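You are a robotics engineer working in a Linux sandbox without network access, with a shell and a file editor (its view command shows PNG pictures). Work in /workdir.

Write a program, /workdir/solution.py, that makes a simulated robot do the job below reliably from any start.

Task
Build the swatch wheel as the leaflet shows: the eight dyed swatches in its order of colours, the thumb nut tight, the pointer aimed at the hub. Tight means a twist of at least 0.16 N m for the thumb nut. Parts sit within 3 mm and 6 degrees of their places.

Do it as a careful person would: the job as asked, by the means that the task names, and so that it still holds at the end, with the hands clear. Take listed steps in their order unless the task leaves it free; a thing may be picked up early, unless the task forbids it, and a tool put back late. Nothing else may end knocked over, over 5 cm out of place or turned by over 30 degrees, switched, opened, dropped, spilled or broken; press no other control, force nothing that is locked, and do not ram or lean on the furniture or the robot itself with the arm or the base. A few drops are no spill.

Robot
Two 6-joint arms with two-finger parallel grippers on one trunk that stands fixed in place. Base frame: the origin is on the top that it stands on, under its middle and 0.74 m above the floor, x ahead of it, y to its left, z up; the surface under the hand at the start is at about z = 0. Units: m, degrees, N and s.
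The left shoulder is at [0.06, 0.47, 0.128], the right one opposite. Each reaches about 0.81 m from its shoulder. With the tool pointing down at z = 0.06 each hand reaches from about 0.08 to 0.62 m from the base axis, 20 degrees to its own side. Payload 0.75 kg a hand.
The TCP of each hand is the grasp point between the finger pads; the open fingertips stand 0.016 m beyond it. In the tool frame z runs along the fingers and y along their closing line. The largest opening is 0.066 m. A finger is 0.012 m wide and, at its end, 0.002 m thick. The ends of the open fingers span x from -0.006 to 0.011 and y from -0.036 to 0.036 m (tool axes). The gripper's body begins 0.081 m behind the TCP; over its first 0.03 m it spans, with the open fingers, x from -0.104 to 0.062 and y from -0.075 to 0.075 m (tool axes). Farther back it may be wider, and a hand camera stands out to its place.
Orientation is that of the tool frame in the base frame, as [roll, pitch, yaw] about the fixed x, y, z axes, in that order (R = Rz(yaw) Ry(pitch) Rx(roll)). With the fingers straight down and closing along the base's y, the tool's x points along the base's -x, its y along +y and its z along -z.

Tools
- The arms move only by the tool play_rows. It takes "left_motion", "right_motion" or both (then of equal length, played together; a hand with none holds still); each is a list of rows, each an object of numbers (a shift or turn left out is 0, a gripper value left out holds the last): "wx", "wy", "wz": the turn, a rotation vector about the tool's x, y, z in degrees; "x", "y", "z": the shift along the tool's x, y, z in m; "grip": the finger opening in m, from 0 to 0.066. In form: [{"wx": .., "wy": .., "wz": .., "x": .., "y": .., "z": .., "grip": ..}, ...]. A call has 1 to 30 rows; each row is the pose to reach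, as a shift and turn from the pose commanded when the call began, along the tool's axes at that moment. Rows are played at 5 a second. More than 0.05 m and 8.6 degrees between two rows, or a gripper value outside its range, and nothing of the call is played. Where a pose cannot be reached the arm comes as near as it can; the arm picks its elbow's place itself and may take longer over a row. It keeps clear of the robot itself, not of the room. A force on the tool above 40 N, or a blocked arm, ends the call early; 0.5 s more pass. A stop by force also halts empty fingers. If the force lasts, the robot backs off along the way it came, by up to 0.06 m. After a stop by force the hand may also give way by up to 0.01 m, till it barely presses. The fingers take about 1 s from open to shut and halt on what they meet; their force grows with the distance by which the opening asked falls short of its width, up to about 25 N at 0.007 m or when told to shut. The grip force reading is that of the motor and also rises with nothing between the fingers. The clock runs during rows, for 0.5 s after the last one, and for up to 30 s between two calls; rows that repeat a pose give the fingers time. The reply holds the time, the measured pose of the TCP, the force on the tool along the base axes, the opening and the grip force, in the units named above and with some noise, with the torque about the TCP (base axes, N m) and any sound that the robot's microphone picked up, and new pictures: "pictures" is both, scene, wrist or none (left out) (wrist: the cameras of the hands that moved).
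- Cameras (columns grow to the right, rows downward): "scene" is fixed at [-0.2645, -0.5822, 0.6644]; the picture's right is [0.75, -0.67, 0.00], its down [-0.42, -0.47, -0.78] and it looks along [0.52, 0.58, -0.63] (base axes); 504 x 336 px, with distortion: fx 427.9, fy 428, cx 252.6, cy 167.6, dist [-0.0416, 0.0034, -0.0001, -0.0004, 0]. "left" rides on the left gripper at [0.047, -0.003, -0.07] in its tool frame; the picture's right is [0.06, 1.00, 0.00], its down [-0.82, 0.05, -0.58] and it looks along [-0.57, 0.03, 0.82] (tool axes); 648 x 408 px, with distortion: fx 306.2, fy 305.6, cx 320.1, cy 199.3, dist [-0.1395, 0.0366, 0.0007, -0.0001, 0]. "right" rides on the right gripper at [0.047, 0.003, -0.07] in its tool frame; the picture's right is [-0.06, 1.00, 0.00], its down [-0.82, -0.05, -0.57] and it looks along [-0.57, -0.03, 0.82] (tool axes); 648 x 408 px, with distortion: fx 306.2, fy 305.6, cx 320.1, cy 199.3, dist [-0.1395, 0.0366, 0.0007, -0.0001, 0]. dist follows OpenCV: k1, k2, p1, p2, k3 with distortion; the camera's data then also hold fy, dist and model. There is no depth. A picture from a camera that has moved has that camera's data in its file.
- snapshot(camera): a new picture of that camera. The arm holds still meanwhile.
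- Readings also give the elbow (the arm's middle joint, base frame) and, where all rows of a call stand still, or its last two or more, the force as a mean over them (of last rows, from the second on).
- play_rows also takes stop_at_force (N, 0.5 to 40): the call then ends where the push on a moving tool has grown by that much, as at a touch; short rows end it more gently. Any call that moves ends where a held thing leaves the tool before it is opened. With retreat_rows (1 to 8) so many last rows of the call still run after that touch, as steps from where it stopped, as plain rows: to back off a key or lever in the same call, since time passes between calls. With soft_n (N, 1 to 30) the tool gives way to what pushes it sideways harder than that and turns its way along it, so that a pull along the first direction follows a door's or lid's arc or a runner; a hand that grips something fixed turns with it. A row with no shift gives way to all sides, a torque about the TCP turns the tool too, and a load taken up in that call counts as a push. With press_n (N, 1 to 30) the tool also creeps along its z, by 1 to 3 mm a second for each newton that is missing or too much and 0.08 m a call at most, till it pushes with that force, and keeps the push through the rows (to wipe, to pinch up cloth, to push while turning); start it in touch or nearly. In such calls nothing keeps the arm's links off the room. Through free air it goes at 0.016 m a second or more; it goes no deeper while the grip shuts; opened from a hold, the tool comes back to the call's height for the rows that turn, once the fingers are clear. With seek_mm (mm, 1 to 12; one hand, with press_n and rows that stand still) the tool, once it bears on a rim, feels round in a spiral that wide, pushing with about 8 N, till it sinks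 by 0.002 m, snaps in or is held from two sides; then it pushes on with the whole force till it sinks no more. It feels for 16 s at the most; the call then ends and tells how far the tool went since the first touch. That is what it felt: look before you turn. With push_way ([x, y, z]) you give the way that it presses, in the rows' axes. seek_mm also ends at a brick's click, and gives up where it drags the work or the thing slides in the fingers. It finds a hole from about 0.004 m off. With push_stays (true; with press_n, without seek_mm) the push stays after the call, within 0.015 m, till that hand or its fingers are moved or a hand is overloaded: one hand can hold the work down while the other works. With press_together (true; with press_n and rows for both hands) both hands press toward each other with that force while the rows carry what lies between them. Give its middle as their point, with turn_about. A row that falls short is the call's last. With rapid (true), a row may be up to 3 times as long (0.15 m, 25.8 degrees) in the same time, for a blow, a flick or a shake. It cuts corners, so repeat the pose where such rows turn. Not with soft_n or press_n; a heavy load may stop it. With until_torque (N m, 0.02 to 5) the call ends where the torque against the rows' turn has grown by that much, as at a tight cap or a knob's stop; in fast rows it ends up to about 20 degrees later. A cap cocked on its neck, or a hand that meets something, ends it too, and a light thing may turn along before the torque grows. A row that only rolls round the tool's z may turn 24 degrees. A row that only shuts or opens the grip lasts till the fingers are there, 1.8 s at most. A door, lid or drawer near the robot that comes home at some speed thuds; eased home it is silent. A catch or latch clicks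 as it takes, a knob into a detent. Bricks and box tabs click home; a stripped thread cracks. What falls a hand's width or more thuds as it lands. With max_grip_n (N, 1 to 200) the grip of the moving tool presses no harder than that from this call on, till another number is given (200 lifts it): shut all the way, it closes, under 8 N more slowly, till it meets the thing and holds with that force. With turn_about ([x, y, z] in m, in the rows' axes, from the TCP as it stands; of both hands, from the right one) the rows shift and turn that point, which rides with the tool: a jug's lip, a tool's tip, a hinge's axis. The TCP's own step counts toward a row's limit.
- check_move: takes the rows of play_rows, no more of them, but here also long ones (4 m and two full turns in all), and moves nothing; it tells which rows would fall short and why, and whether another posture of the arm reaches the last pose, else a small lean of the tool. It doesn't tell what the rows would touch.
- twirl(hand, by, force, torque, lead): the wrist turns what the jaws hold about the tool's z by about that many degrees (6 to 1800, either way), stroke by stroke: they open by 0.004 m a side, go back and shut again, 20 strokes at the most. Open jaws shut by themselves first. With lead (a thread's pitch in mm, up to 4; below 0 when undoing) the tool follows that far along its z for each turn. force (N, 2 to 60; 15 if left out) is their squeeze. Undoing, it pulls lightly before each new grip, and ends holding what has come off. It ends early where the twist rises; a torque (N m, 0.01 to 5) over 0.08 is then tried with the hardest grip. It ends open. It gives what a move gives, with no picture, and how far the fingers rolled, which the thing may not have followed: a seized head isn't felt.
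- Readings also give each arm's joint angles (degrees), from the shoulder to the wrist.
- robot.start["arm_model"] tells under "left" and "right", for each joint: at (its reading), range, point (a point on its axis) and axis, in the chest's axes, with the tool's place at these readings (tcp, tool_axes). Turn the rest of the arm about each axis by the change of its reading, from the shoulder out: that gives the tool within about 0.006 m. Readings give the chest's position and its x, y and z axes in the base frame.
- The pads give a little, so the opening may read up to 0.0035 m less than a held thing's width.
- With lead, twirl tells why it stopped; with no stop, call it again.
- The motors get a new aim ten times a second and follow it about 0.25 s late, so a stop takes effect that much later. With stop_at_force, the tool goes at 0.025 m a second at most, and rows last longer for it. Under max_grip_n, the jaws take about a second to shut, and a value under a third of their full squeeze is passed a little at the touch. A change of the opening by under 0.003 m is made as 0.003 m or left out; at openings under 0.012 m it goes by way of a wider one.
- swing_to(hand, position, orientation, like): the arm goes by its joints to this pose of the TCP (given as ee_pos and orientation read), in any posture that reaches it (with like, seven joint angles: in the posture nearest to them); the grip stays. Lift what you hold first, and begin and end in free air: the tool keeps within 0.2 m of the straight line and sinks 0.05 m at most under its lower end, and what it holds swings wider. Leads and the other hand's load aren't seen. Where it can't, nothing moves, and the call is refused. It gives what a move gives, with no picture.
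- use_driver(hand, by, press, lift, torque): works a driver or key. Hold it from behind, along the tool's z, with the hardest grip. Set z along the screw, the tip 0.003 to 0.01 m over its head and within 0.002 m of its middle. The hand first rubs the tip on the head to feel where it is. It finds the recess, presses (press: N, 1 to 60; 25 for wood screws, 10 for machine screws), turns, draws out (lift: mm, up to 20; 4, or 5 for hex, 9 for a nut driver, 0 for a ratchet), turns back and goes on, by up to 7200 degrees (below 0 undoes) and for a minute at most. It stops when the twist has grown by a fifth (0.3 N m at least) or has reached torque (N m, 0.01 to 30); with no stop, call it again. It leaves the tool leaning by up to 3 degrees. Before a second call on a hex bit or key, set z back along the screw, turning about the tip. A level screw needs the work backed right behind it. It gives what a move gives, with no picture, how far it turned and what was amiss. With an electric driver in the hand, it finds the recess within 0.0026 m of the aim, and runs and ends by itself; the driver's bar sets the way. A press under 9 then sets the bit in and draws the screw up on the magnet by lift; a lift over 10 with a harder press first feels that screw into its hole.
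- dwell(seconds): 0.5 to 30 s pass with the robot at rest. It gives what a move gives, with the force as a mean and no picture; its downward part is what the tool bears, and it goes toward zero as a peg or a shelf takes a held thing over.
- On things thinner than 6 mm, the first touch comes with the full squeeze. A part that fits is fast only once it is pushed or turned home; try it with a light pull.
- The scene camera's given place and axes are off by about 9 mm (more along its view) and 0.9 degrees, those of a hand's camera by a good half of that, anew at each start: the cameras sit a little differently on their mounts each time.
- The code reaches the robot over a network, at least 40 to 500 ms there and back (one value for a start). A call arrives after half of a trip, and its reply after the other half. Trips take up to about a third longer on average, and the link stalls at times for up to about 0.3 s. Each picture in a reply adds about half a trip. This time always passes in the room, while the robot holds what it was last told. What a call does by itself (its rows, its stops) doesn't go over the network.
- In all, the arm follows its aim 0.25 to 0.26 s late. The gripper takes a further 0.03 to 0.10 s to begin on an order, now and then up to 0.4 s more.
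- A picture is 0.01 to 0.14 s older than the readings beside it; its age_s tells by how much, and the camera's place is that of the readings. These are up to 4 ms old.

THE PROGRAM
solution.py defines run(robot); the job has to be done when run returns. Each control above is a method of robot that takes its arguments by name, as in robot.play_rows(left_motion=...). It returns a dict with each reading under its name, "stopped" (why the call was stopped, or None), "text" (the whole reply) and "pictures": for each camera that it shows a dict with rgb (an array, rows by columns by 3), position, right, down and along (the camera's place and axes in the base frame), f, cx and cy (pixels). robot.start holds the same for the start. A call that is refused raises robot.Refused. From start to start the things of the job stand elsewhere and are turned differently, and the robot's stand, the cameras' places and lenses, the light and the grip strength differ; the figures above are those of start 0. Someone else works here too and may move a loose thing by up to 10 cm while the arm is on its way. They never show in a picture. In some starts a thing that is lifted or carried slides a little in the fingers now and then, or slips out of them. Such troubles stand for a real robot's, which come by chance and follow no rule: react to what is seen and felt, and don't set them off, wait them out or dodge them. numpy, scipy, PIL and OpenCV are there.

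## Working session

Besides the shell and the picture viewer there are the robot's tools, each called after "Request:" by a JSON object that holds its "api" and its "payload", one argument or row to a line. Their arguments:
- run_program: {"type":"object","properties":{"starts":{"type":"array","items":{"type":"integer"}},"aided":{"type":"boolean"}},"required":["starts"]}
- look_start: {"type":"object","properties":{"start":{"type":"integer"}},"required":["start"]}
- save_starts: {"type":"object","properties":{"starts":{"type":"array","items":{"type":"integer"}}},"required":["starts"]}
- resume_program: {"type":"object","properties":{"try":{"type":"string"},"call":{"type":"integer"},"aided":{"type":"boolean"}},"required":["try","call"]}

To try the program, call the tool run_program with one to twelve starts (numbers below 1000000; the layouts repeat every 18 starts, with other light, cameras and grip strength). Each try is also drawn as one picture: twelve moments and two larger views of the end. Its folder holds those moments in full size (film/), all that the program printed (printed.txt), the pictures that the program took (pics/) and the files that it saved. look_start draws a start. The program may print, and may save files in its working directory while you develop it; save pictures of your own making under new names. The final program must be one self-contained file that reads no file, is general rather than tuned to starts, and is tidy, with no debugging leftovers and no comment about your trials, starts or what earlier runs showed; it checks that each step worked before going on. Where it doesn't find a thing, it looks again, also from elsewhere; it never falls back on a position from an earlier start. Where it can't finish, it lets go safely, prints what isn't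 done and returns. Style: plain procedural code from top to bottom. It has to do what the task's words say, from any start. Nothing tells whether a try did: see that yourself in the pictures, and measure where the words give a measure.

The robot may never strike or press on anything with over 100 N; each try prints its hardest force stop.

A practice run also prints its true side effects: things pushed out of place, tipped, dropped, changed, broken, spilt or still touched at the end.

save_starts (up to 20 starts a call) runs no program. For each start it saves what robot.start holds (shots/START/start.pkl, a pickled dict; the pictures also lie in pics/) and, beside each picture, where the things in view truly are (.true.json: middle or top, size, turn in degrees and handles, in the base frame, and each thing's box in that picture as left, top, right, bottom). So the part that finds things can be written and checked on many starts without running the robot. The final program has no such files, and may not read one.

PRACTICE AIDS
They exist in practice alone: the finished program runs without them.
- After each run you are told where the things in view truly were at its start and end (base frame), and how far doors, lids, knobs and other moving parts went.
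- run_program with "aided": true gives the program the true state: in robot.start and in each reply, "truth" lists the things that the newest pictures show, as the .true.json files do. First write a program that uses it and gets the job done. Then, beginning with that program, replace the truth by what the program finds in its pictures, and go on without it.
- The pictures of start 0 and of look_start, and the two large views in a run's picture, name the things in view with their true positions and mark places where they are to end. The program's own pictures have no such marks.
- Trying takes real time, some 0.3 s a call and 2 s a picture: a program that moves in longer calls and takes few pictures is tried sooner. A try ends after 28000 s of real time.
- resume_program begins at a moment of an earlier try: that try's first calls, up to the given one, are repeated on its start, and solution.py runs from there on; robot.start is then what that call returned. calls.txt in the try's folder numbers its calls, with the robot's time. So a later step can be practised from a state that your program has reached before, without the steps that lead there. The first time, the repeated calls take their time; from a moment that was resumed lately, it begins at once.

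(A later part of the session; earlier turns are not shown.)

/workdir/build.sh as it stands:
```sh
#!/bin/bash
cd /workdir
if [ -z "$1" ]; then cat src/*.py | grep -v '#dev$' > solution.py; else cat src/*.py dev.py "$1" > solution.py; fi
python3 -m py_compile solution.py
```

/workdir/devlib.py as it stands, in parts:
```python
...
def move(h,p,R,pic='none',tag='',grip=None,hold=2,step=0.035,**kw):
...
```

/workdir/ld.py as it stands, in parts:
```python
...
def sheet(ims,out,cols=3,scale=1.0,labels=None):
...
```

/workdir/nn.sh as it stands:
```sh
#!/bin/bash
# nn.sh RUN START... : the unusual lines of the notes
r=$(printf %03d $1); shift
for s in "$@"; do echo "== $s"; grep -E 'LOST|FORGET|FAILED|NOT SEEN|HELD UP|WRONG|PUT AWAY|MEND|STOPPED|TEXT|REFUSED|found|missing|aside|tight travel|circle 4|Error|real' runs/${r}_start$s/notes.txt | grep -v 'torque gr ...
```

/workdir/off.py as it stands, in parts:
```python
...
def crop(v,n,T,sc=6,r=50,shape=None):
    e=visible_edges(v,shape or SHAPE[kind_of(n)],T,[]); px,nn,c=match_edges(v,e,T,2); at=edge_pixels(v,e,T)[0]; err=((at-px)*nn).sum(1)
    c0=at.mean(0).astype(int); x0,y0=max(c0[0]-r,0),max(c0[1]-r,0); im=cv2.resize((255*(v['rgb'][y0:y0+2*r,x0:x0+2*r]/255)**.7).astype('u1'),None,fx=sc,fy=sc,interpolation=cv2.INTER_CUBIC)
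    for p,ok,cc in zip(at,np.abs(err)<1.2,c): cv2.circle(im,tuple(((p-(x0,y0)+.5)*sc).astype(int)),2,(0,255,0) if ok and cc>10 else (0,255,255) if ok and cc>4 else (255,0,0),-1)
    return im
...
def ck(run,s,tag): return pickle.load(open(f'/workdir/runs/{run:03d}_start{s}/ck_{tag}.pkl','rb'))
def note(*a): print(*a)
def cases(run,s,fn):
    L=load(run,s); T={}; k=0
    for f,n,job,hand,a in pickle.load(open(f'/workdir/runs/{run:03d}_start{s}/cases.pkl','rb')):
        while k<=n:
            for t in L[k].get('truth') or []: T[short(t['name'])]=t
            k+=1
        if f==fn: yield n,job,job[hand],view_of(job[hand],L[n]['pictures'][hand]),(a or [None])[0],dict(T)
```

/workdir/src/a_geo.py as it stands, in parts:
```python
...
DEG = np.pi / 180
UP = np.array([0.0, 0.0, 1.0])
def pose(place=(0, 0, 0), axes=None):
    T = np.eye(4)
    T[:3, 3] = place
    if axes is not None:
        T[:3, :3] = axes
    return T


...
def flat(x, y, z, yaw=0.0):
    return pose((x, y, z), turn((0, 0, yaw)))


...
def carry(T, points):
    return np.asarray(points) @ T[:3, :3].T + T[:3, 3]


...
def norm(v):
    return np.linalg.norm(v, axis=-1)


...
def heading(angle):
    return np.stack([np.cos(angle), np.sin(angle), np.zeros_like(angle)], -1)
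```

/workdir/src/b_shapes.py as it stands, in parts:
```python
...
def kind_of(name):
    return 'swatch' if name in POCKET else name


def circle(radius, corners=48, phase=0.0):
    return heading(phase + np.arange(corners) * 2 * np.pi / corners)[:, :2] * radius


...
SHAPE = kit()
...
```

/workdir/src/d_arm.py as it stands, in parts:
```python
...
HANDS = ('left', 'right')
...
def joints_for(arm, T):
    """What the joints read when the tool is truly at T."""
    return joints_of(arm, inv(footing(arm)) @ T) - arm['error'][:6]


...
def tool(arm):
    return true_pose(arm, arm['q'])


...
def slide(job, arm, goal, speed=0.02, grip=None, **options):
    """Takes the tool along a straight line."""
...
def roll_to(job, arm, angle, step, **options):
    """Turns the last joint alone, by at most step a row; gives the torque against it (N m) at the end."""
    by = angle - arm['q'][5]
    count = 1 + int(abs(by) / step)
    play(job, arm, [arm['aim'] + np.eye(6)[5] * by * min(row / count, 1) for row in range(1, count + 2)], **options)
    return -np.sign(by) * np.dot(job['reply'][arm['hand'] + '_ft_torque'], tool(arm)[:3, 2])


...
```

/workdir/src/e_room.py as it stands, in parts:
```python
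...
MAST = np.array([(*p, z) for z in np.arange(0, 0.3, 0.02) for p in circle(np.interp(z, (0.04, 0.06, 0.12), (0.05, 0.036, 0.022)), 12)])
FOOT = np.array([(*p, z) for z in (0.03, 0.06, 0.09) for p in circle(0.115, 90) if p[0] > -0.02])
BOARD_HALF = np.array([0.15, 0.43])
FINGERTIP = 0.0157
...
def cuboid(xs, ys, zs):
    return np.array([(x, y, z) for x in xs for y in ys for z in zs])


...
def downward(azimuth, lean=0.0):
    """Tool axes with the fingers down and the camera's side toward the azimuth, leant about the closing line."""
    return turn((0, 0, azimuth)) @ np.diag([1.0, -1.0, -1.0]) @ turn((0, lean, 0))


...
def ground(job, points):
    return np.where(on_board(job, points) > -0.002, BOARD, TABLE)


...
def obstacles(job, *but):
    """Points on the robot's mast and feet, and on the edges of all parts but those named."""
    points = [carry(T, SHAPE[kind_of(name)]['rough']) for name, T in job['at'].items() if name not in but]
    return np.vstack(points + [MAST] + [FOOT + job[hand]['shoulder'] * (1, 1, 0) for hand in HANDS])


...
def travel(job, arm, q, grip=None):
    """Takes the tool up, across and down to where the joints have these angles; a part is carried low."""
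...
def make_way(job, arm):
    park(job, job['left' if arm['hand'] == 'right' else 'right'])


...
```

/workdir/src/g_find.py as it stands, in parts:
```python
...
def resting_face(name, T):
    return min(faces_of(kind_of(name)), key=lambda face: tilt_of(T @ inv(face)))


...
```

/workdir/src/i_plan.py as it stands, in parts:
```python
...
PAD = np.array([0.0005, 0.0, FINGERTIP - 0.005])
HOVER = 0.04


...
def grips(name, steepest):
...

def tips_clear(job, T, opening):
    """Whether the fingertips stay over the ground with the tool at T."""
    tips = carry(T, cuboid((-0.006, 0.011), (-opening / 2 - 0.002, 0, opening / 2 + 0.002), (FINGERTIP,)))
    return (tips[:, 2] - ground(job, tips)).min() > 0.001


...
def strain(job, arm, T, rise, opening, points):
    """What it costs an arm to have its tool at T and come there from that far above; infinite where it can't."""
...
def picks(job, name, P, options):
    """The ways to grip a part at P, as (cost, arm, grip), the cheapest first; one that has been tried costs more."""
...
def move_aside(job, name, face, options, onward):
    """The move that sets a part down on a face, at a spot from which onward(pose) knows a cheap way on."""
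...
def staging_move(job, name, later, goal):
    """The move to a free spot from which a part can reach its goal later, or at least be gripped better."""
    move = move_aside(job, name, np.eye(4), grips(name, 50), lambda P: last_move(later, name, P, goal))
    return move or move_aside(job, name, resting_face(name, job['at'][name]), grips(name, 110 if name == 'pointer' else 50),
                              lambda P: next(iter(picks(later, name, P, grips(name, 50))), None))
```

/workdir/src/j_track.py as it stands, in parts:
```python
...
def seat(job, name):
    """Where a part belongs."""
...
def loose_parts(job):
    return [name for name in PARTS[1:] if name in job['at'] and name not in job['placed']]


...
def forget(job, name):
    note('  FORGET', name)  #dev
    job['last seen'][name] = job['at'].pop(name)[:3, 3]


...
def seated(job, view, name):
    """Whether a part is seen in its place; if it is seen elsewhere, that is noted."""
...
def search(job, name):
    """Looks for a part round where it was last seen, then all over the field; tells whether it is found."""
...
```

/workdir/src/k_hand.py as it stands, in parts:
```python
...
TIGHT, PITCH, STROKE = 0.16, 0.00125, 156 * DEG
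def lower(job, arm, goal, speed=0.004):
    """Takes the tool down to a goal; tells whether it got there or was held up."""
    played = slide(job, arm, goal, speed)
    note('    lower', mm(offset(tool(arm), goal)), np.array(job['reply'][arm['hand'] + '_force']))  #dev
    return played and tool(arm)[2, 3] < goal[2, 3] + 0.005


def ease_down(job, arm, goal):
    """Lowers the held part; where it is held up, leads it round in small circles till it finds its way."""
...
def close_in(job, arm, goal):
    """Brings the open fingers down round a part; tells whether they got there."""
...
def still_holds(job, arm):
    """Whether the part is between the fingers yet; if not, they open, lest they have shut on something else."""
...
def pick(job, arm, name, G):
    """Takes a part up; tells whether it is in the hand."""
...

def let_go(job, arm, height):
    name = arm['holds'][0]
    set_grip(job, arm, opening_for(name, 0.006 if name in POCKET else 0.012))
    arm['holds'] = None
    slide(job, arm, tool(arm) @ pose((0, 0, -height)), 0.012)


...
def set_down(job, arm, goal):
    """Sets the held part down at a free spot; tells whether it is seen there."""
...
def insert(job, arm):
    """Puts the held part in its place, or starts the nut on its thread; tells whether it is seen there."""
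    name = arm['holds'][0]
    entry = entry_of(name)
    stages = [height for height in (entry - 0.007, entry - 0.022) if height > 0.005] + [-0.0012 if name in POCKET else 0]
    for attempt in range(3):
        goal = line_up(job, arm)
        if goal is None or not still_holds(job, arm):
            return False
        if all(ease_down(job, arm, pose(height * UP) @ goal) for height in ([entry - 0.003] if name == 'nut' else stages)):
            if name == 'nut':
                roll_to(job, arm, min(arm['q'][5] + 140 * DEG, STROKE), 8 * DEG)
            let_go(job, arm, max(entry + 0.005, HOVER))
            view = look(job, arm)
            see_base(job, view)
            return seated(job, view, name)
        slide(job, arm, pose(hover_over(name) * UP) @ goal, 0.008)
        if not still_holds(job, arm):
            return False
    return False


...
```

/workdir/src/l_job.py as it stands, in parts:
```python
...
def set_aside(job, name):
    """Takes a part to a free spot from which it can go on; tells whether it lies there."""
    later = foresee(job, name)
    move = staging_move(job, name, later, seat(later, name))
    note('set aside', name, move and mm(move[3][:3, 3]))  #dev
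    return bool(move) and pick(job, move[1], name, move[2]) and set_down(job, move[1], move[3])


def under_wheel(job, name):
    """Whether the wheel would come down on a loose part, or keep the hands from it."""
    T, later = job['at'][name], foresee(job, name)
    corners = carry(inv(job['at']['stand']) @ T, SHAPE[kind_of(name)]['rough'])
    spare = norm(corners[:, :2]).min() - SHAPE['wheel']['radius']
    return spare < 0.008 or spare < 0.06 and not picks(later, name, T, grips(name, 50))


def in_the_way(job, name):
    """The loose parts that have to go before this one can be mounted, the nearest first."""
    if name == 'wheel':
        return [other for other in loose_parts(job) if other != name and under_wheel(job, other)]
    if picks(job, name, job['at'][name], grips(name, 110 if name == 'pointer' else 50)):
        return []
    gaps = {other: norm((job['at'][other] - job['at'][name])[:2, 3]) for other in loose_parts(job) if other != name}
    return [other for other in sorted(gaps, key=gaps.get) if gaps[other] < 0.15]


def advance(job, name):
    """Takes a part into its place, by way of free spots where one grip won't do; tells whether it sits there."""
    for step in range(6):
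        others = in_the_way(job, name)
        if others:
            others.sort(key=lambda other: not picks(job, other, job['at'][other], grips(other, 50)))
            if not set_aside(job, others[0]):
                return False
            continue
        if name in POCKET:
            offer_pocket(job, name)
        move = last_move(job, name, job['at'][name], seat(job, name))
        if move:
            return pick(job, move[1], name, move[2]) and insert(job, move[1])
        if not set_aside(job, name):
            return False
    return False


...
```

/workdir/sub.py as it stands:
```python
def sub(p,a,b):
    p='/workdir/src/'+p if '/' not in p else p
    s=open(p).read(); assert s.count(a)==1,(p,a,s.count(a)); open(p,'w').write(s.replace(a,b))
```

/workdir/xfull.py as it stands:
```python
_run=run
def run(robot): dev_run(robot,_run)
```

```bash
cd /workdir
python3 - <<'E'
from sub import sub
sub('e_room.py',"for z in (0.03, 0.06, 0.09) for p in circle(0.115, 90)","for z in (0.01, 0.04, 0.07) for p in circle(0.115, 90)")
sub('i_plan.py',"""def tips_clear(""","""def all_grips(name):
    return grips(name, 110 if name == 'pointer' else 50)


def tips_clear(""")
sub('i_plan.py',"""    return move or move_aside(job, name, resting_face(name, job['at'][name]), grips(name, 110 if name == 'pointer' else 50),
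                              lambda P: next(iter(picks(later, name, P, grips(name, 50))), None))
""","""    return move or move_aside(job, name, resting_face(name, job['at'][name]), all_grips(name),
                              lambda P: next(iter(picks(later, name, P, grips(name, 50))), None))


def pushes(job, name):
    \"\"\"Yields the ways (cost, arm, first and last pose of the tool) to push a part to where it can be gripped.\"\"\"
    P, points = job['at'][name], obstacles(job, name)
    own = carry(P, SHAPE[kind_of(name)]['rough'])
    middle = own.mean(0) * (1, 1, 0)
    for angle in np.arange(0, 360, 30) * DEG:
        way = heading(angle)
        shift = PUSH * way
        room = min(norm((points[:, None] - own[::4] - share * shift)[..., :2]).min() for share in (0.5, 1))
        onward = picks(job, name, pose(shift) @ P, all_grips(name))
        if not onward or room < 0.005 or ground(job, middle + shift) > ground(job, middle):
            continue
        behind = middle - (((middle - own) @ way).max() + 0.014) * way
        tip = behind + (max(ground(job, behind), ground(job, middle + shift)) + 0.004) * UP
        for axes in (downward(angle + side, lean * DEG) for side in (0, np.pi) for lean in (-20, 0, 20)):
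            first = pose(tip - FINGERTIP * axes[:, 2], axes)
            last = pose(shift + 0.008 * way) @ first
            for arm in (job[hand] for hand in HANDS):
                cost = strain(job, arm, first, HOVER, NARROW, np.r_[points, own]) + strain(job, arm, last, HOVER, NARROW, points)
                if cost < np.inf:
                    yield cost + onward[0][0], arm, first, last
""")
sub('i_plan.py',"""HOVER = 0.04
""","""HOVER, PUSH, NARROW = 0.04, 0.045, 0.013
""")
sub('k_hand.py',"""def let_go(""","""def push(job, name):
    \"\"\"Pushes a part that no grip reaches a little way over the ground; tells whether it is found again.\"\"\"
    cost, arm, first, last = min(pushes(job, name), key=lambda way: way[0], default=(np.inf, None, None, None))
    note('PUSH', name, cost)  #dev
    if arm is None:
        return False
    make_way(job, arm)
    travel(job, arm, joints_for(arm, pose(HOVER * UP) @ first), NARROW)
    if close_in(job, arm, first):
        slide(job, arm, last, 0.004)
        slide(job, arm, tool(arm) @ pose((0, 0, -HOVER)), 0.012)
    forget(job, name)
    return search(job, name)


def let_go(""")
sub('k_hand.py',"""        if all(ease_down(job, arm, pose(height * UP) @ goal) for height in ([entry - 0.003] if name == 'nut' else stages)):
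            if name == 'nut':
                roll_to(job, arm, min(arm['q'][5] + 140 * DEG, STROKE), 8 * DEG)
""","""        if name == 'nut':
            done = lower(job, arm, pose((entry - 0.003) * UP) @ goal)
            if done:
                roll_to(job, arm, min(arm['q'][5] + 140 * DEG, STROKE), 8 * DEG)
        else:
            done = all(ease_down(job, arm, pose(height * UP) @ goal) for height in stages)
        if done and still_holds(job, arm):
""")
sub('l_job.py',"""    return bool(move) and pick(job, move[1], name, move[2]) and set_down(job, move[1], move[3])
""","""    if move is None:
        return push(job, name)
    return pick(job, move[1], name, move[2]) and set_down(job, move[1], move[3])
""")
sub('l_job.py',"""def in_the_way(job, name):
    \"\"\"The loose parts that have to go before this one can be mounted, the nearest first.\"\"\"
    if name == 'wheel':
        return [other for other in loose_parts(job) if other != name and under_wheel(job, other)]
    if picks(job, name, job['at'][name], grips(name, 110 if name == 'pointer' else 50)):
        return []
    gaps = {other: norm((job['at'][other] - job['at'][name])[:2, 3]) for other in loose_parts(job) if other != name}
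    return [other for other in sorted(gaps, key=gaps.get) if gaps[other] < 0.15]
""","""def can_grip(job, name, without=()):
    rest = dict(job, at={other: T for other, T in job['at'].items() if other not in without})
    return bool(picks(rest, name, job['at'][name], all_grips(name)))


def in_the_way(job, name):
    \"\"\"The loose parts that have to go before this one can be mounted, those that can be gripped first.\"\"\"
    others = [other for other in loose_parts(job) if other != name]
    others.sort(key=lambda other: norm((job['at'][other] - job['at'][name])[:2, 3]))
    blocking = [other for other in others if name == 'wheel' and under_wheel(job, other)]
    if not can_grip(job, name) and can_grip(job, name, others):
        blocking += [other for other in others if can_grip(job, name, [other])] or others[:3]
    return sorted(blocking, key=lambda other: not can_grip(job, other))
""")
sub('l_job.py',"""            others.sort(key=lambda other: not picks(job, other, job['at'][other], grips(other, 50)))
""","")
E
cat > t32.py <<'E'
exec(open('off.py').read())
for s,tag,name in ((12,'wheel','green'),(2,'wheel','green'),(17,'wheel','green'),(13,'wheel','green')):
    job=ck(24,s,tag); job['tried']=[]; t=time.time()
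    print(s,can_grip(job,name),in_the_way(job,name))
    W=sorted(pushes(job,name),key=lambda w:w[0]); print(len(W),time.time()-t)
    for c,arm,a,b in W[:3]: print(c,arm['hand'],a[:3,3]*1e3,b[:3,3]*1e3,joints_for(arm,a)/DEG)
E
python3 t32.py
```

```text
12 False []
7 0.4152867794036865
2.1640103170054505 right [ 172.65 -335.89   19.7 ] [ 218.55 -362.39   19.7 ] [ 50.29 -18.51 152.98   0.73  44.73  83.44]
2.183800907965799 right [ 207.78 -399.45   19.7 ] [ 207.78 -346.45   19.7 ] [ 25.89 -21.01 155.01   0.8   45.27 -61.01]
3.5311506823578904 right [ 207.78 -399.45   19.7 ] [ 207.78 -346.45   19.7 ] [ 25.89 -21.01 155.01   0.8   45.27 118.99]
2 True []
17 0.3300182819366455
1.4533008910697558 right [ 254.53 -378.38   19.7 ] [ 208.63 -351.88   19.7 ] [  24.63  -10.24  145.77    0.89   46.19 -122.5 ]
1.4582467639509629 right [ 256.86 -352.93   28.7 ] [ 203.86 -352.93   28.7 ] [  30.12   -9.3   142.38    0.83   48.62 -146.97]
1.5053319685192497 right [ 176.73 -333.46   19.7 ] [ 222.63 -359.96   19.7 ] [ 48.67 -17.2  152.34   0.64  46.58  81.72]
17 True []
22 0.3490772247314453
1.6889964602118548 right [ 217.2  -339.74   28.7 ] [ 190.7  -293.84   28.7 ] [ 38.36 -14.37 147.21   2.67  47.52 -80.14]
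1.733192521570298 right [ 239.24 -327.08   28.7 ] [ 193.34 -300.58   28.7 ] [  37.33   -9.64  142.53    2.68   47.46 -111.17]
1.9097608295449922 right [ 195.23 -346.85   19.7 ] [ 195.23 -293.85   19.7 ] [ 40.96 -16.94 151.9    2.63  45.4  -47.51]
13 True []
20 0.37577033042907715
0.953334164475665 right [ 230.34 -339.11   28.7 ] [ 203.84 -293.21   28.7 ] [ 37.89 -12.47 145.71  -2.66  48.5  -83.52]
1.0298989681344266 right [ 241.87 -318.     28.7 ] [ 195.97 -291.5    28.7 ] [  40.24   -8.36  141.52   -2.67   48.6  -111.17]
1.1823074986908784 right [ 255.68 -297.47   28.7 ] [ 202.68 -297.47   28.7 ] [  41.74   -4.21  136.86   -2.67   49.1  -139.67]
```

```bash
cd /workdir; python3 - <<'E'
from sub import sub
sub('i_plan.py',"""        tip = behind + (max(ground(job, behind), ground(job, middle + shift)) + 0.004) * UP
""","""        swept = carry(flat(*behind, angle), cuboid(np.linspace(-0.012, PUSH + 0.02, 5), (-0.01, 0.01), (0,)))
        tip = behind + (ground(job, swept).max() + 0.004) * UP
""")
E
python3 t32.py | head -5; ./build.sh xfull.py
```

```text
12 False []
15 0.40380311012268066
1.8522905146829538 right [ 207.78 -399.45   28.7 ] [ 207.78 -346.45   28.7 ] [ 25.88 -22.92 154.09   0.79  48.09 -61.  ]
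1.9127098075533742 right [ 172.65 -335.89   28.7 ] [ 218.55 -362.39   28.7 ] [ 50.28 -20.35 152.1    0.73  47.45  83.44]
2.2515564279123668 right [ 207.78 -399.45   28.7 ] [ 207.78 -346.45   28.7 ] [ 25.88 -22.92 154.09   0.79  48.09 119.  ]
```

Request:
{"api": "run_program", "payload": {
  "starts": [12,0,4,5,24,28],
  "aided": true
}}

```text
start 12: the program ran to its end; ended at 958 s after 492 calls; force stops 0; side effects: none; picture: runs/025_start12/film.png
truly, at the start (base frame, m): wheel stand middle [0.335, 0.038, 0.057], turned -90.0 degrees; bearing collar middle [0.171, 0.264, 0.01], turned -56.0 degrees; ribbed wheel middle [0.381, 0.406, 0.021], turned -69.0 degrees; red swatch middle [0.353, -0.208, 0.018], turned -1.0 degrees; orange swatch middle [0.26, -0.125, 0.018], turned -170.0 degrees; yellow swatch middle [0.47, -0.22, 0.018], turned 169.0 degrees; green swatch middle [0.205, -0.357, 0.016], turned 36.0 degrees; teal swatch middle [0.355, -0.125, 0.018], turned 175.0 degrees; blue swatch middle [0.45, -0.125, 0.018], turned -5.0 degrees; purple swatch middle [0.22, -0.236, 0.018], turned 40.0 degrees; pink swatch middle [0.324, -0.335, 0.018], turned 139.0 degrees; hub cover middle [0.429, 0.203, 0.018], turned 95.0 degrees; hub spacer middle [0.496, 0.082, 0.014], turned 15.0 degrees; pointer post middle [0.408, -0.283, 0.043], turned 179.0 degrees; thumb nut middle [0.48, 0.01, 0.018], turned -90.0 degrees; swatch board middle [0.365, 0.06, 0.005], turned -90.0 degrees
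truly, at the end (base frame, m): wheel stand middle [0.335, 0.039, 0.057], turned -90.0 degrees; ribbed wheel middle [0.335, 0.071, 0.057], turned -177.0 degrees; red swatch middle [0.339, 0.008, 0.06], turned -88.0 degrees; orange swatch middle [0.292, 0.024, 0.06], turned -132.0 degrees; yellow swatch middle [0.271, 0.068, 0.06], turned -177.0 degrees; green swatch middle [0.288, 0.113, 0.06], turned 138.0 degrees; teal swatch middle [0.332, 0.134, 0.06], turned 93.0 degrees; blue swatch middle [0.377, 0.118, 0.06], turned 48.0 degrees; purple swatch middle [0.398, 0.075, 0.06], turned 3.0 degrees; pink swatch middle [0.382, 0.029, 0.06], turned -42.0 degrees; hub cover middle [0.335, 0.071, 0.079], turned 151.0 degrees; hub spacer middle [0.335, 0.071, 0.093], turned 34.0 degrees; pointer post middle [0.335, -0.032, 0.051], turned -90.0 degrees; thumb nut middle [0.335, 0.071, 0.107], turned 46.0 degrees
The swatch wheel is built.

start 0: the program ran to its end; ended at 999 s after 471 calls; force stops 0; side effects: none; picture: runs/025_start0/film.png
truly, at the start (base frame, m): wheel stand middle [0.335, 0.038, 0.057], turned -90.0 degrees; bearing collar middle [0.256, 0.263, 0.019], turned 47.0 degrees; ribbed wheel middle [0.356, 0.432, 0.021], turned -107.0 degrees; red swatch middle [0.347, -0.213, 0.018], turned 167.0 degrees; orange swatch middle [0.206, -0.095, 0.016], turned -160.0 degrees; yellow swatch middle [0.45, -0.22, 0.018], turned -15.0 degrees; green swatch middle [0.205, -0.322, 0.016], turned -25.0 degrees; teal swatch middle [0.355, -0.125, 0.018], turned 175.0 degrees; blue swatch middle [0.487, -0.111, 0.018], turned 7.0 degrees; purple swatch middle [0.26, -0.22, 0.018], turned 165.0 degrees; pink swatch middle [0.383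, -0.326, 0.018], turned 26.0 degrees; hub cover middle [0.353, 0.227, 0.018], turned -76.0 degrees; hub spacer middle [0.479, -0.031, 0.014], turned -114.0 degrees; pointer post middle [0.489, -0.34, 0.043], turned -38.0 degrees; thumb nut middle [0.454, 0.04, 0.018], turned 5.0 degrees; swatch board middle [0.365, 0.06, 0.005], turned -90.0 degrees
truly, at the end (base frame, m): wheel stand middle [0.336, 0.038, 0.057], turned -90.0 degrees; ribbed wheel middle [0.336, 0.07, 0.057], turned 135.0 degrees; red swatch middle [0.336, 0.008, 0.06], turned -90.0 degrees; orange swatch middle [0.292, 0.026, 0.06], turned -135.0 degrees; yellow swatch middle [0.273, 0.07, 0.06], turned 179.0 degrees; green swatch middle [0.291, 0.114, 0.06], turned 135.0 degrees; teal swatch middle [0.336, 0.133, 0.06], turned 90.0 degrees; blue swatch middle [0.38, 0.115, 0.06], turned 45.0 degrees; purple swatch middle [0.399, 0.071, 0.06], turned 1.0 degrees; pink swatch middle [0.381, 0.026, 0.06], turned -45.0 degrees; hub cover middle [0.336, 0.07, 0.079], turned -45.0 degrees; hub spacer middle [0.336, 0.07, 0.093], turned -135.0 degrees; pointer post middle [0.335, -0.033, 0.051], turned -91.0 degrees; thumb nut middle [0.336, 0.07, 0.107], turned -132.0 degrees
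The swatch wheel is built.

start 4: the program ran to its end; ended at 891 s after 463 calls; force stops 0; side effects: none; picture: runs/025_start4/film.png
truly, at the start (base frame, m): wheel stand middle [0.335, 0.038, 0.057], turned -90.0 degrees; bearing collar middle [0.208, 0.102, 0.017], turned -103.0 degrees; ribbed wheel middle [0.343, 0.448, 0.021], turned 28.0 degrees; red swatch middle [0.355, -0.22, 0.018], turned 0.0 degrees; orange swatch middle [0.246, -0.119, 0.018], turned 23.0 degrees; yellow swatch middle [0.45, -0.22, 0.018], turned -15.0 degrees; green swatch middle [0.199, -0.348, 0.015], turned -78.0 degrees; teal swatch middle [0.338, -0.11, 0.018], turned 89.0 degrees; blue swatch middle [0.472, -0.093, 0.018], turned 145.0 degrees; purple swatch middle [0.225, -0.218, 0.018], turned 120.0 degrees; pink swatch middle [0.388, -0.376, 0.016], turned 160.0 degrees; hub cover middle [0.46, 0.21, 0.018], turned -90.0 degrees; hub spacer middle [0.474, 0.119, 0.014], turned 6.0 degrees; pointer post middle [0.415, -0.295, 0.043], turned 115.0 degrees; thumb nut middle [0.456, 0.033, 0.018], turned 94.0 degrees; swatch board middle [0.365, 0.06, 0.005], turned -90.0 degrees
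truly, at the end (base frame, m): wheel stand middle [0.333, 0.042, 0.057], turned -89.0 degrees; ribbed wheel middle [0.333, 0.074, 0.057], turned -87.0 degrees; red swatch middle [0.336, 0.012, 0.06], turned -87.0 degrees; orange swatch middle [0.291, 0.027, 0.06], turned -132.0 degrees; yellow swatch middle [0.27, 0.071, 0.06], turned -177.0 degrees; green swatch middle [0.286, 0.116, 0.06], turned 138.0 degrees; teal swatch middle [0.33, 0.137, 0.06], turned 93.0 degrees; blue swatch middle [0.375, 0.12, 0.06], turned 48.0 degrees; purple swatch middle [0.396, 0.077, 0.06], turned 2.0 degrees; pink swatch middle [0.379, 0.032, 0.06], turned -42.0 degrees; hub cover middle [0.333, 0.074, 0.079], turned -65.0 degrees; hub spacer middle [0.332, 0.074, 0.093], turned 105.0 degrees; pointer post middle [0.334, -0.029, 0.051], turned -89.0 degrees; thumb nut middle [0.333, 0.074, 0.107], turned -41.0 degrees
The swatch wheel is built.

start 5: the program ran to its end; ended at 1015 s after 500 calls; force stops 0; side effects: none; picture: runs/025_start5/film.png
truly, at the start (base frame, m): wheel stand middle [0.31, 0.058, 0.057], turned -95.0 degrees; bearing collar middle [0.228, 0.214, 0.019], turned -137.0 degrees; ribbed wheel middle [0.314, 0.385, 0.021], turned 104.0 degrees; red swatch middle [0.355, -0.22, 0.018], turned 0.0 degrees; orange swatch middle [0.243, -0.124, 0.018], turned 112.0 degrees; yellow swatch middle [0.484, -0.248, 0.018], turned 100.0 degrees; green swatch middle [0.196, -0.331, 0.014], turned 35.0 degrees; teal swatch middle [0.355, -0.125, 0.018], turned 175.0 degrees; blue swatch middle [0.466, -0.11, 0.018], turned 45.0 degrees; purple swatch middle [0.203, -0.231, 0.015], turned 54.0 degrees; pink swatch middle [0.372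, -0.329, 0.018], turned -149.0 degrees; hub cover middle [0.46, 0.21, 0.018], turned -90.0 degrees; hub spacer middle [0.424, 0.06, 0.014], turned -140.0 degrees; pointer post middle [0.487, -0.352, 0.043], turned -88.0 degrees; thumb nut middle [0.463, -0.019, 0.018], turned 163.0 degrees; swatch board middle [0.365, 0.06, 0.005], turned -90.0 degrees
truly, at the end (base frame, m): wheel stand middle [0.31, 0.059, 0.057], turned -95.0 degrees; ribbed wheel middle [0.313, 0.091, 0.057], turned -2.0 degrees; red swatch middle [0.311, 0.028, 0.06], turned -93.0 degrees; orange swatch middle [0.267, 0.048, 0.06], turned -137.0 degrees; yellow swatch middle [0.251, 0.094, 0.06], turned 178.0 degrees; green swatch middle [0.27, 0.137, 0.06], turned 133.0 degrees; teal swatch middle [0.316, 0.154, 0.06], turned 87.0 degrees; blue swatch middle [0.359, 0.133, 0.06], turned 43.0 degrees; purple swatch middle [0.376, 0.088, 0.06], turned -2.0 degrees; pink swatch middle [0.356, 0.045, 0.06], turned -48.0 degrees; hub cover middle [0.313, 0.09, 0.079], turned -65.0 degrees; hub spacer middle [0.313, 0.091, 0.093], turned 84.0 degrees; pointer post middle [0.304, -0.012, 0.051], turned -95.0 degrees; thumb nut middle [0.313, 0.091, 0.107], turned 84.0 degrees
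The swatch wheel is built.

start 24: the program ran to its end; ended at 959 s after 507 calls; force stops 0; side effects: none; picture: runs/025_start24/film.png
truly, at the start (base frame, m): wheel stand middle [0.276, 0.091, 0.057], turned 88.0 degrees; bearing collar middle [0.138, 0.08, 0.01], turned -100.0 degrees; ribbed wheel middle [0.291, 0.377, 0.021], turned 129.0 degrees; red swatch middle [0.291, -0.32, 0.018], turned -7.0 degrees; orange swatch middle [0.176, -0.167, 0.018], turned 123.0 degrees; yellow swatch middle [0.434, -0.297, 0.018], turned 66.0 degrees; green swatch middle [0.197, -0.404, 0.018], turned 95.0 degrees; teal swatch middle [0.305, -0.175, 0.018], turned 175.0 degrees; blue swatch middle [0.415, -0.163, 0.018], turned -127.0 degrees; purple swatch middle [0.176, -0.273, 0.018], turned 14.0 degrees; pink swatch middle [0.316, -0.416, 0.018], turned 120.0 degrees; hub cover middle [0.41, 0.16, 0.018], turned -90.0 degrees; hub spacer middle [0.406, -0.092, 0.014], turned -126.0 degrees; pointer post middle [0.372, -0.449, 0.007], turned -27.0 degrees; thumb nut middle [0.41, -0.009, 0.018], turned 51.0 degrees
truly, at the end (base frame, m): wheel stand middle [0.276, 0.091, 0.057], turned 88.0 degrees; ribbed wheel middle [0.275, 0.059, 0.057], turned 177.0 degrees; red swatch middle [0.279, 0.121, 0.06], turned 87.0 degrees; orange swatch middle [0.321, 0.1, 0.06], turned 42.0 degrees; yellow swatch middle [0.337, 0.055, 0.06], turned -3.0 degrees; green swatch middle [0.317, 0.012, 0.06], turned -48.0 degrees; teal swatch middle [0.271, -0.004, 0.06], turned -93.0 degrees; blue swatch middle [0.228, 0.016, 0.06], turned -139.0 degrees; purple swatch middle [0.212, 0.062, 0.06], turned 177.0 degrees; pink swatch middle [0.233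, 0.105, 0.06], turned 132.0 degrees; hub cover middle [0.275, 0.059, 0.079], turned -39.0 degrees; hub spacer middle [0.275, 0.059, 0.093], turned -129.0 degrees; pointer post middle [0.279, 0.162, 0.051], turned 87.0 degrees; thumb nut middle [0.275, 0.059, 0.107], turned 140.0 degrees
The swatch wheel is built.

start 28: the program ran to its end; ended at 951 s after 493 calls; force stops 0; side effects: none; picture: runs/025_start28/film.png
truly, at the start (base frame, m): wheel stand middle [0.285, -0.012, 0.057], turned -90.0 degrees; bearing collar middle [0.152, -0.037, 0.015], turned 136.0 degrees; ribbed wheel middle [0.272, 0.361, 0.021], turned -66.0 degrees; red swatch middle [0.318, -0.28, 0.018], turned 171.0 degrees; orange swatch middle [0.184, -0.183, 0.018], turned -22.0 degrees; yellow swatch middle [0.4, -0.27, 0.018], turned -15.0 degrees; green swatch middle [0.226, -0.317, 0.018], turned 38.0 degrees; teal swatch middle [0.305, -0.175, 0.018], turned 175.0 degrees; blue swatch middle [0.4, -0.175, 0.018], turned -5.0 degrees; purple swatch middle [0.126, -0.315, 0.009], turned 81.0 degrees; pink swatch middle [0.327, -0.399, 0.018], turned 74.0 degrees; hub cover middle [0.41, 0.16, 0.018], turned -90.0 degrees; hub spacer middle [0.41, 0.084, 0.014], turned -35.0 degrees; pointer post middle [0.501, -0.386, 0.007], turned -55.0 degrees; thumb nut middle [0.451, -0.08, 0.018], turned 157.0 degrees
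truly, at the end (base frame, m): wheel stand middle [0.284, -0.009, 0.057], turned -90.0 degrees; ribbed wheel middle [0.284, 0.023, 0.057], turned 179.0 degrees; red swatch middle [0.283, -0.041, 0.06], turned -91.0 degrees; orange swatch middle [0.239, -0.021, 0.06], turned -135.0 degrees; yellow swatch middle [0.222, 0.023, 0.06], turned 180.0 degrees; green swatch middle [0.24, 0.067, 0.06], turned 135.0 degrees; teal swatch middle [0.285, 0.086, 0.06], turned 89.0 degrees; blue swatch middle [0.329, 0.067, 0.06], turned 45.0 degrees; purple swatch middle [0.347, 0.022, 0.06], turned 0.0 degrees; pink swatch middle [0.328, -0.022, 0.06], turned -45.0 degrees; hub cover middle [0.284, 0.023, 0.079], turned -50.0 degrees; hub spacer middle [0.284, 0.022, 0.093], turned 44.0 degrees; pointer post middle [0.284, -0.081, 0.051], turned -90.0 degrees; thumb nut middle [0.284, 0.023, 0.107], turned -123.0 degrees
The swatch wheel is built.
```

```bash
cd /workdir; sed -i 's/LOST|FORGET/PUSH|LOST|FORGET/' nn.sh; ./nn.sh 25 12 0 4 5 24 28; ./build.sh; cp solution.py tmp/final_v1.py; wc solution.py
```

```text
== 12
[92 214s] set aside green None
[92 214s] PUSH green 1.85
[100 237s]   FORGET green
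[102 241s] found green None [ 198.94 -320.08    7.73] 11.45
[288 577s]     circle 4.00 [ 1.67  2.53  4.52  0.63 -0.3   0.02]
[351 680s] set aside nut [460. 220.   9.]
[492 958s] real 1160.05 cpu 48.62
== 0
[471 999s] real 1329.85 cpu 47.94
== 4
[190 382s]     circle 4.00 [ 1.25  1.34  3.07  0.64 -0.31  0.04]
[463 891s] real 1191.30 cpu 49.96
== 5
[72 179s] set aside spacer [440. 120.   9.]
[234 470s] FAILED TRY purple
[359 696s] set aside nut [260. -80.   9.]
[370 721s]   TEXT play_rows stopped in row 5 (right hand): the held thing left the tool; the commanded pose is now the measured one stopped in row 5 (right hand): the hel
[370 721s]   LOST nut 0.00
[370 721s]   FORGET nut
[371 723s] FAILED TRY nut
[379 743s] found nut None [454.1  -12.42  14.98] 41.06
[379 743s] set aside nut [420. 200.   9.]
[500 1015s] real 1355.83 cpu 60.09
== 24
[79 185s]   TEXT play_rows stopped in row 5 (left hand): the held thing left the tool; the commanded pose is now the measured one stopped in row 5 (left hand): the held t
[79 185s]   LOST wheel 0.00
[79 185s]   FORGET wheel
[80 187s] FAILED TRY wheel
[83 190s] found wheel None [293.55 373.1    8.92] 0.01
[351 640s] set aside nut [400. 160.   9.]
[464 875s] set aside pointer [400. -80.   9.]
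[507 959s] real 1226.50 cpu 56.29
== 28
[52 146s]   tight travel 0.01
[62 163s]   tight travel 0.01
[211 423s] set aside purple [ 260. -360.    9.]
[444 854s] set aside pointer [ 400. -360.    9.]
[493 951s] real 1164.21 cpu 48.73
 1906 11776 87273 solution.py
```

View /workdir/runs/025_start12/film.png

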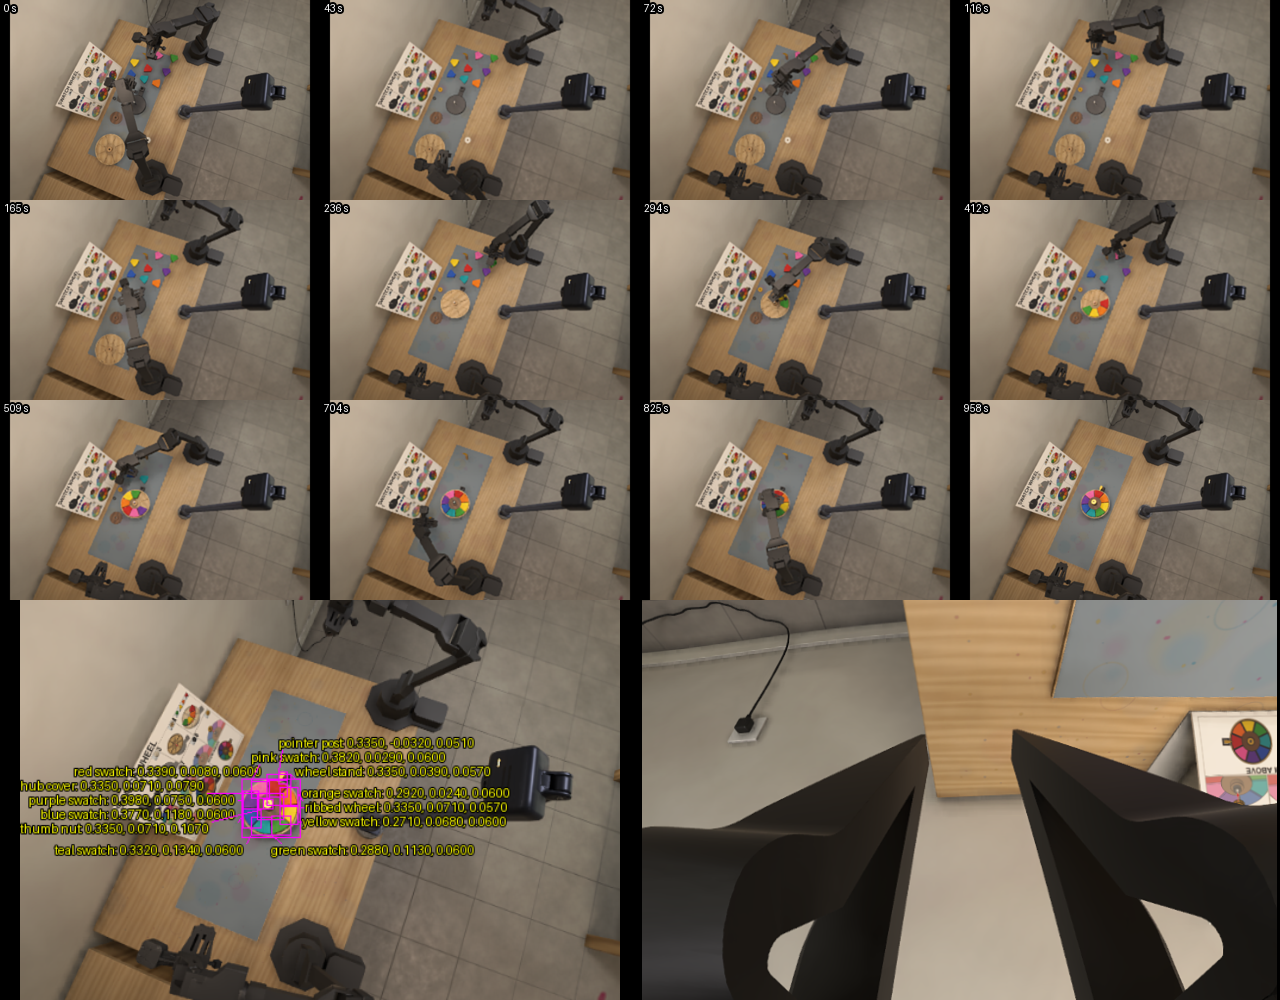

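```bash
cd /workdir; for r in 025_start12 025_start4 025_start5 025_start0 024_start13 024_start17 024_start2; do echo == $r; awk '/CHECKPOINT teal/{f=1} f' runs/$r/notes.txt | grep -E 'turn wheel|  base|CHECK' | awk '/base/{printf "%s ", $NF; next} {printf "\n%s %s %s: ", $3,$4,$5} END{print ""}' | tr -d ']' ; done
```

```text
== 025_start12

CHECKPOINT teal call: -0.19 
turn wheel -151.51: 0.03 2.32 -0.02 0.08 
CHECKPOINT cover call: -0.04 0.04 
CHECKPOINT spacer call: 0.03 -0.11 0.12 -0.14 -0.04 0.02 -0.03 0.04 -0.03 -0.04 0.09 
CHECKPOINT nut call: 0.03 -0.07 
CHECKPOINT pointer call: 0.08 
== 025_start4

CHECKPOINT teal call: 0.01 -0.09 
turn wheel -154.00: -0.01 1.87 -0.07 0.02 
CHECKPOINT cover call: -0.03  
CHECKPOINT spacer call: -0.02 0.59 -0.29 -0.01 -0.01 -0.05 -0.01 0.05 0.07 0.25 -0.01 
CHECKPOINT nut call: -0.15 -0.04 
CHECKPOINT pointer call: 0.18 
== 025_start5

CHECKPOINT teal call: 0.11 0.05 
turn wheel -160.87: 0.03 2.54 -0.01 -0.08 
CHECKPOINT cover call: 0.05 -0.01 
CHECKPOINT spacer call: -0.02 -0.04 0.12 0.06 -0.03 0.02 -0.02 0.02 -0.01 0.06 -0.31 
CHECKPOINT nut call: 0.05 0.04 
CHECKPOINT pointer call: 0.06 
== 025_start0

CHECKPOINT teal call: -0.06 0.01 
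turn wheel -150.53: -0.01 0.18 -0.14 0.07 
CHECKPOINT cover call: 0.24 -0.01 
CHECKPOINT spacer call: -0.33 -0.03 -0.01 -0.06 0.04  0.01 0.04 -0.03 0.01 0.23 
CHECKPOINT nut call: -0.19 -0.08 
CHECKPOINT pointer call: 0.06 
== 024_start13

CHECKPOINT teal call: -0.13 
turn wheel -153.12: 0.02 2.22 -0.27 -0.01 
CHECKPOINT cover call: 0.01  
CHECKPOINT spacer call: -0.08 0.13 -0.02 -0.03 0.03 -0.02 0.01 -0.03 0.03 0.04 -0.09 
CHECKPOINT nut call: -0.29 0.15 
CHECKPOINT pointer call: 0.21 
== 024_start17

CHECKPOINT teal call: -0.01 
turn wheel -153.10:  2.51 0.05 -0.07 
CHECKPOINT cover call: 0.01 -0.04 
CHECKPOINT spacer call: 0.08 -0.12 -0.01 0.05 0.01 0.03 0.03 -0.03 0.01  -0.04 
CHECKPOINT nut call: -0.04  
CHECKPOINT pointer call:  
== 024_start2

CHECKPOINT teal call: 0.27 
turn wheel -162.37: -0.11 4.89 
turn wheel -5.04: 0.07 -0.59  -0.02 
CHECKPOINT cover call:  -0.03 
CHECKPOINT spacer call: -0.34 0.13 -0.17  -0.02 0.01 -0.01 -0.06 0.01  -0.02 
CHECKPOINT nut call: 0.08 0.01 
CHECKPOINT pointer call: -0.22 
```

```bash
cd /workdir; python3 - <<'E'
import cv2
a=cv2.imread('runs/024_start12/film.png')[600:,:620]; cv2.imwrite('tmp/a.png',cv2.resize(a[100:300,150:400],None,fx=4,fy=4,interpolation=cv2.INTER_CUBIC))
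E
ls runs/024_start12/film
```

```text
00_0s.png
01_18s.png
02_44s.png
03_74s.png
04_96s.png
05_118s.png
06_166s.png
07_196s.png
08_235s.png
09_296s.png
10_353s.png
11_411s.png
```

View /workdir/tmp/a.png

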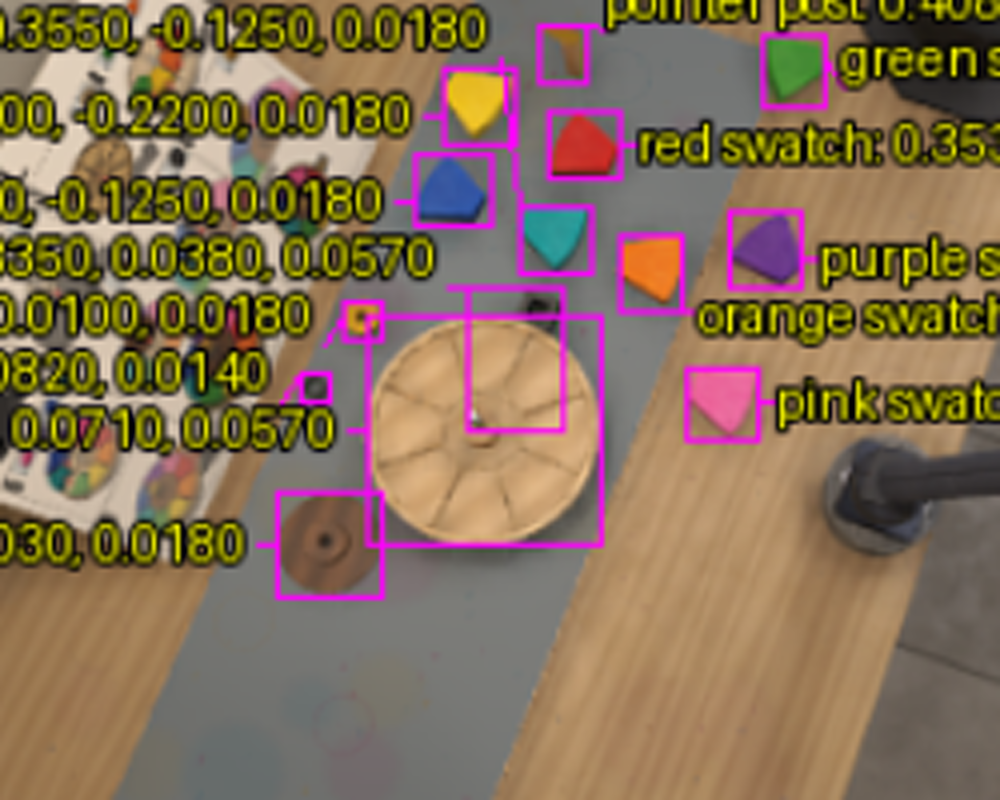

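```bash
cd /workdir; for r in runs/02[145]_start*; do grep -H 'seated? purple' $r/notes.txt 2>/dev/null | head -1 | sed 's/runs.//; s/.notes.txt//' | cut -c1-190; done; cat > t33.py <<'E'
exec(open('off.py').read())
ims=[]
for run,s in ((21,16),(24,13),(24,14),(25,5)):
    for n,job,arm,v,name,T in cases(run,s,'seated'):
        if name=='purple':
            goal=seat(job,name); seated(job,v,name); ims+= [crop(v,name,goal,4,60),crop(v,name,job['at'][name],4,60)]; print(T[name]); break
sheet(ims,'tmp/a.png',4,1)
E
python3 t33.py | cut -c1-200
```

```text
021_start1:[235 468s]   seated? purple 0.90140843 0.9714286 71 [ 2.11 -0.79  2.01  2.57 -1.98 -1.8 ] [ 0.92 -0.09 -0.03  0.05 -0.06  0.04]
021_start10:[233 494s]   seated? purple 0.98571426 0.98571426 70 [-0.2   0.47 -0.    0.16 -0.44  0.18] [-0.28  0.39 -0.01 -0.19 -0.19  0.23]
021_start16:[221 418s]   seated? purple 1.0 0.6363636 66 [ 2.17  0.65  2.34  2.23 -1.56  0.39] [ 2.17  0.65  2.34  2.23 -1.56  0.39]
021_start3:[256 490s]   seated? purple 1.0 0.93939394 66 [ 1.24  0.51  0.64  1.32 -0.6   0.47] [ 0.73  0.21 -0.08  0.01  0.19  0.95]
021_start6:[250 480s]   seated? purple 0.97183096 0.94285715 71 [-0.57  0.44  0.43  1.25  0.76  0.64] [-0.13  0.05 -0.12 -0.02  0.32  0.37]
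021_start7:[221 473s]   seated? purple 0.9848485 0.8939394 66 [ 0.47 -0.52  0.87  2.24 -0.52 -0.94] [-0.14 -0.89 -0.08  0.18 -0.15 -0.09]
024_start11:[230 508s]   seated? purple 0.9705882 0.942029 68 [ 2.18  0.81  1.69  2.48 -0.5  -0.63] [ 1.07  0.5  -0.08 -0.1   0.23  0.59]
024_start13:[258 575s]   seated? purple 0.90909094 0.74242425 66 [1.99 0.28 2.43 0.76 0.67 0.71] [1.99 0.28 2.43 0.76 0.67 0.71]
024_start14:[214 506s]   seated? purple 0.95454544 0.62224334 66 [ 2.61 -0.05  2.13 -0.58  1.18  1.01] [ 2.61 -0.05  2.13 -0.58  1.18  1.01]
024_start17:[241 468s]   seated? purple 1.0 0.969697 66 [ 1.26  0.18  1.57  0.35 -1.25 -0.32] [ 0.86 -0.01  0.23 -0.08 -0.01 -0.57]
024_start2:[242 493s]   seated? purple 0.9459459 0.9041096 74 [ 0.26 -0.06  0.07 -0.1   0.52  0.18] [ 0.5  -0.04 -0.08 -0.15 -0.05  0.24]
024_start25:[218 461s]   seated? purple 1.0 1.0 66 [ 1.28 -0.39  0.13 -0.   -0.81  0.3 ] [ 1.02 -0.47 -0.04 -0.16  0.27  0.2 ]
024_start8:[259 554s]   seated? purple 0.9848485 1.0 66 [-0.05 -0.93 -0.51  0.67  0.06 -0.05] [-0.06 -0.95 -0.16  0.26 -0.08  0.13]
024_start9:[225 432s]   seated? purple 0.98571426 0.9714286 70 [ 0.47  0.11 -0.14 -0.9   1.22 -0.04] [ 0.73  0.27 -0.13  0.    0.23  0.23]
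025_start0:[238 500s]   seated? purple 0.969697 0.95454544 66 [ 1.83  0.66  1.86  1.65 -0.2   0.43] [ 1.02  0.6   0.05 -0.3   0.32  1.2 ]
025_start12:[235 470s]   seated? purple 1.0 1.0 70 [ 1.06  0.21 -0.12 -0.7   0.98  0.09] [ 1.29  0.34 -0.14 -0.04  0.12  0.24]
025_start24:[241 445s]   seated? purple 1.0 0.92424244 66 [-0.93  0.5   0.47  2.02  0.45  0.65] [-0.56  0.04 -0.1   0.07  0.21  0.21]
025_start28:[248 482s]   seated? purple 0.9714286 0.98571426 70 [-0.15  0.37 -0.23  0.64 -0.55  0.29] [-0.24  0.23 -0.1   0.09 -0.06  0.37]
025_start4:[236 456s]   seated? purple 0.98571426 0.8857143 70 [ 1.8   0.52  1.29  2.28  0.29 -1.6 ] [ 0.96  0.14 -0.03 -0.09  0.11 -0.53]
025_start5:[234 470s]   seated? purple 0.95454544 0.5548557 66 [ 2.6   0.43  2.34  1.62 -1.74  0.53] [ 2.6   0.43  2.34  1.62 -1.74  0.53]
  seated? purple 1.0 0.6363636 66 [ 2.17  0.65  2.34  2.23 -1.56  0.39] [ 2.17  0.65  2.34  2.23 -1.56  0.39]
{'name': 'purple swatch', 'centre': [0.352, 0.009, 0.06], 'size': [0.055, 0.065, 0.018], 'yaw': -73.0, 'tilt': 0, 'foot_top_z': [0.051, 0.069]}
  seated? purple 0.90909094 0.74242425 66 [1.99 0.28 2.43 0.76 0.67 0.71] [1.99 0.28 2.43 0.76 0.67 0.71]
{'name': 'purple swatch', 'centre': [0.353, 0.009, 0.06], 'size': [0.055, 0.065, 0.018], 'yaw': -74.0, 'tilt': 0, 'foot_top_z': [0.051, 0.069]}
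  seated? purple 0.95454544 0.62224334 66 [ 2.61 -0.05  2.13 -0.58  1.18  1.01] [ 2.61 -0.05  2.13 -0.58  1.18  1.01]
{'name': 'purple swatch', 'centre': [0.352, 0.01, 0.06], 'size': [0.055, 0.065, 0.018], 'yaw': -75.0, 'tilt': 0, 'foot_top_z': [0.051, 0.069]}
  seated? purple 0.95454544 0.5548557 66 [ 2.6   0.43  2.34  1.62 -1.74  0.53] [ 2.6   0.43  2.34  1.62 -1.74  0.53]
{'name': 'purple swatch', 'centre': [0.334, 0.031, 0.06], 'size': [0.055, 0.065, 0.018], 'yaw': -70.0, 'tilt': 0, 'foot_top_z': [0.051, 0.069]}
```

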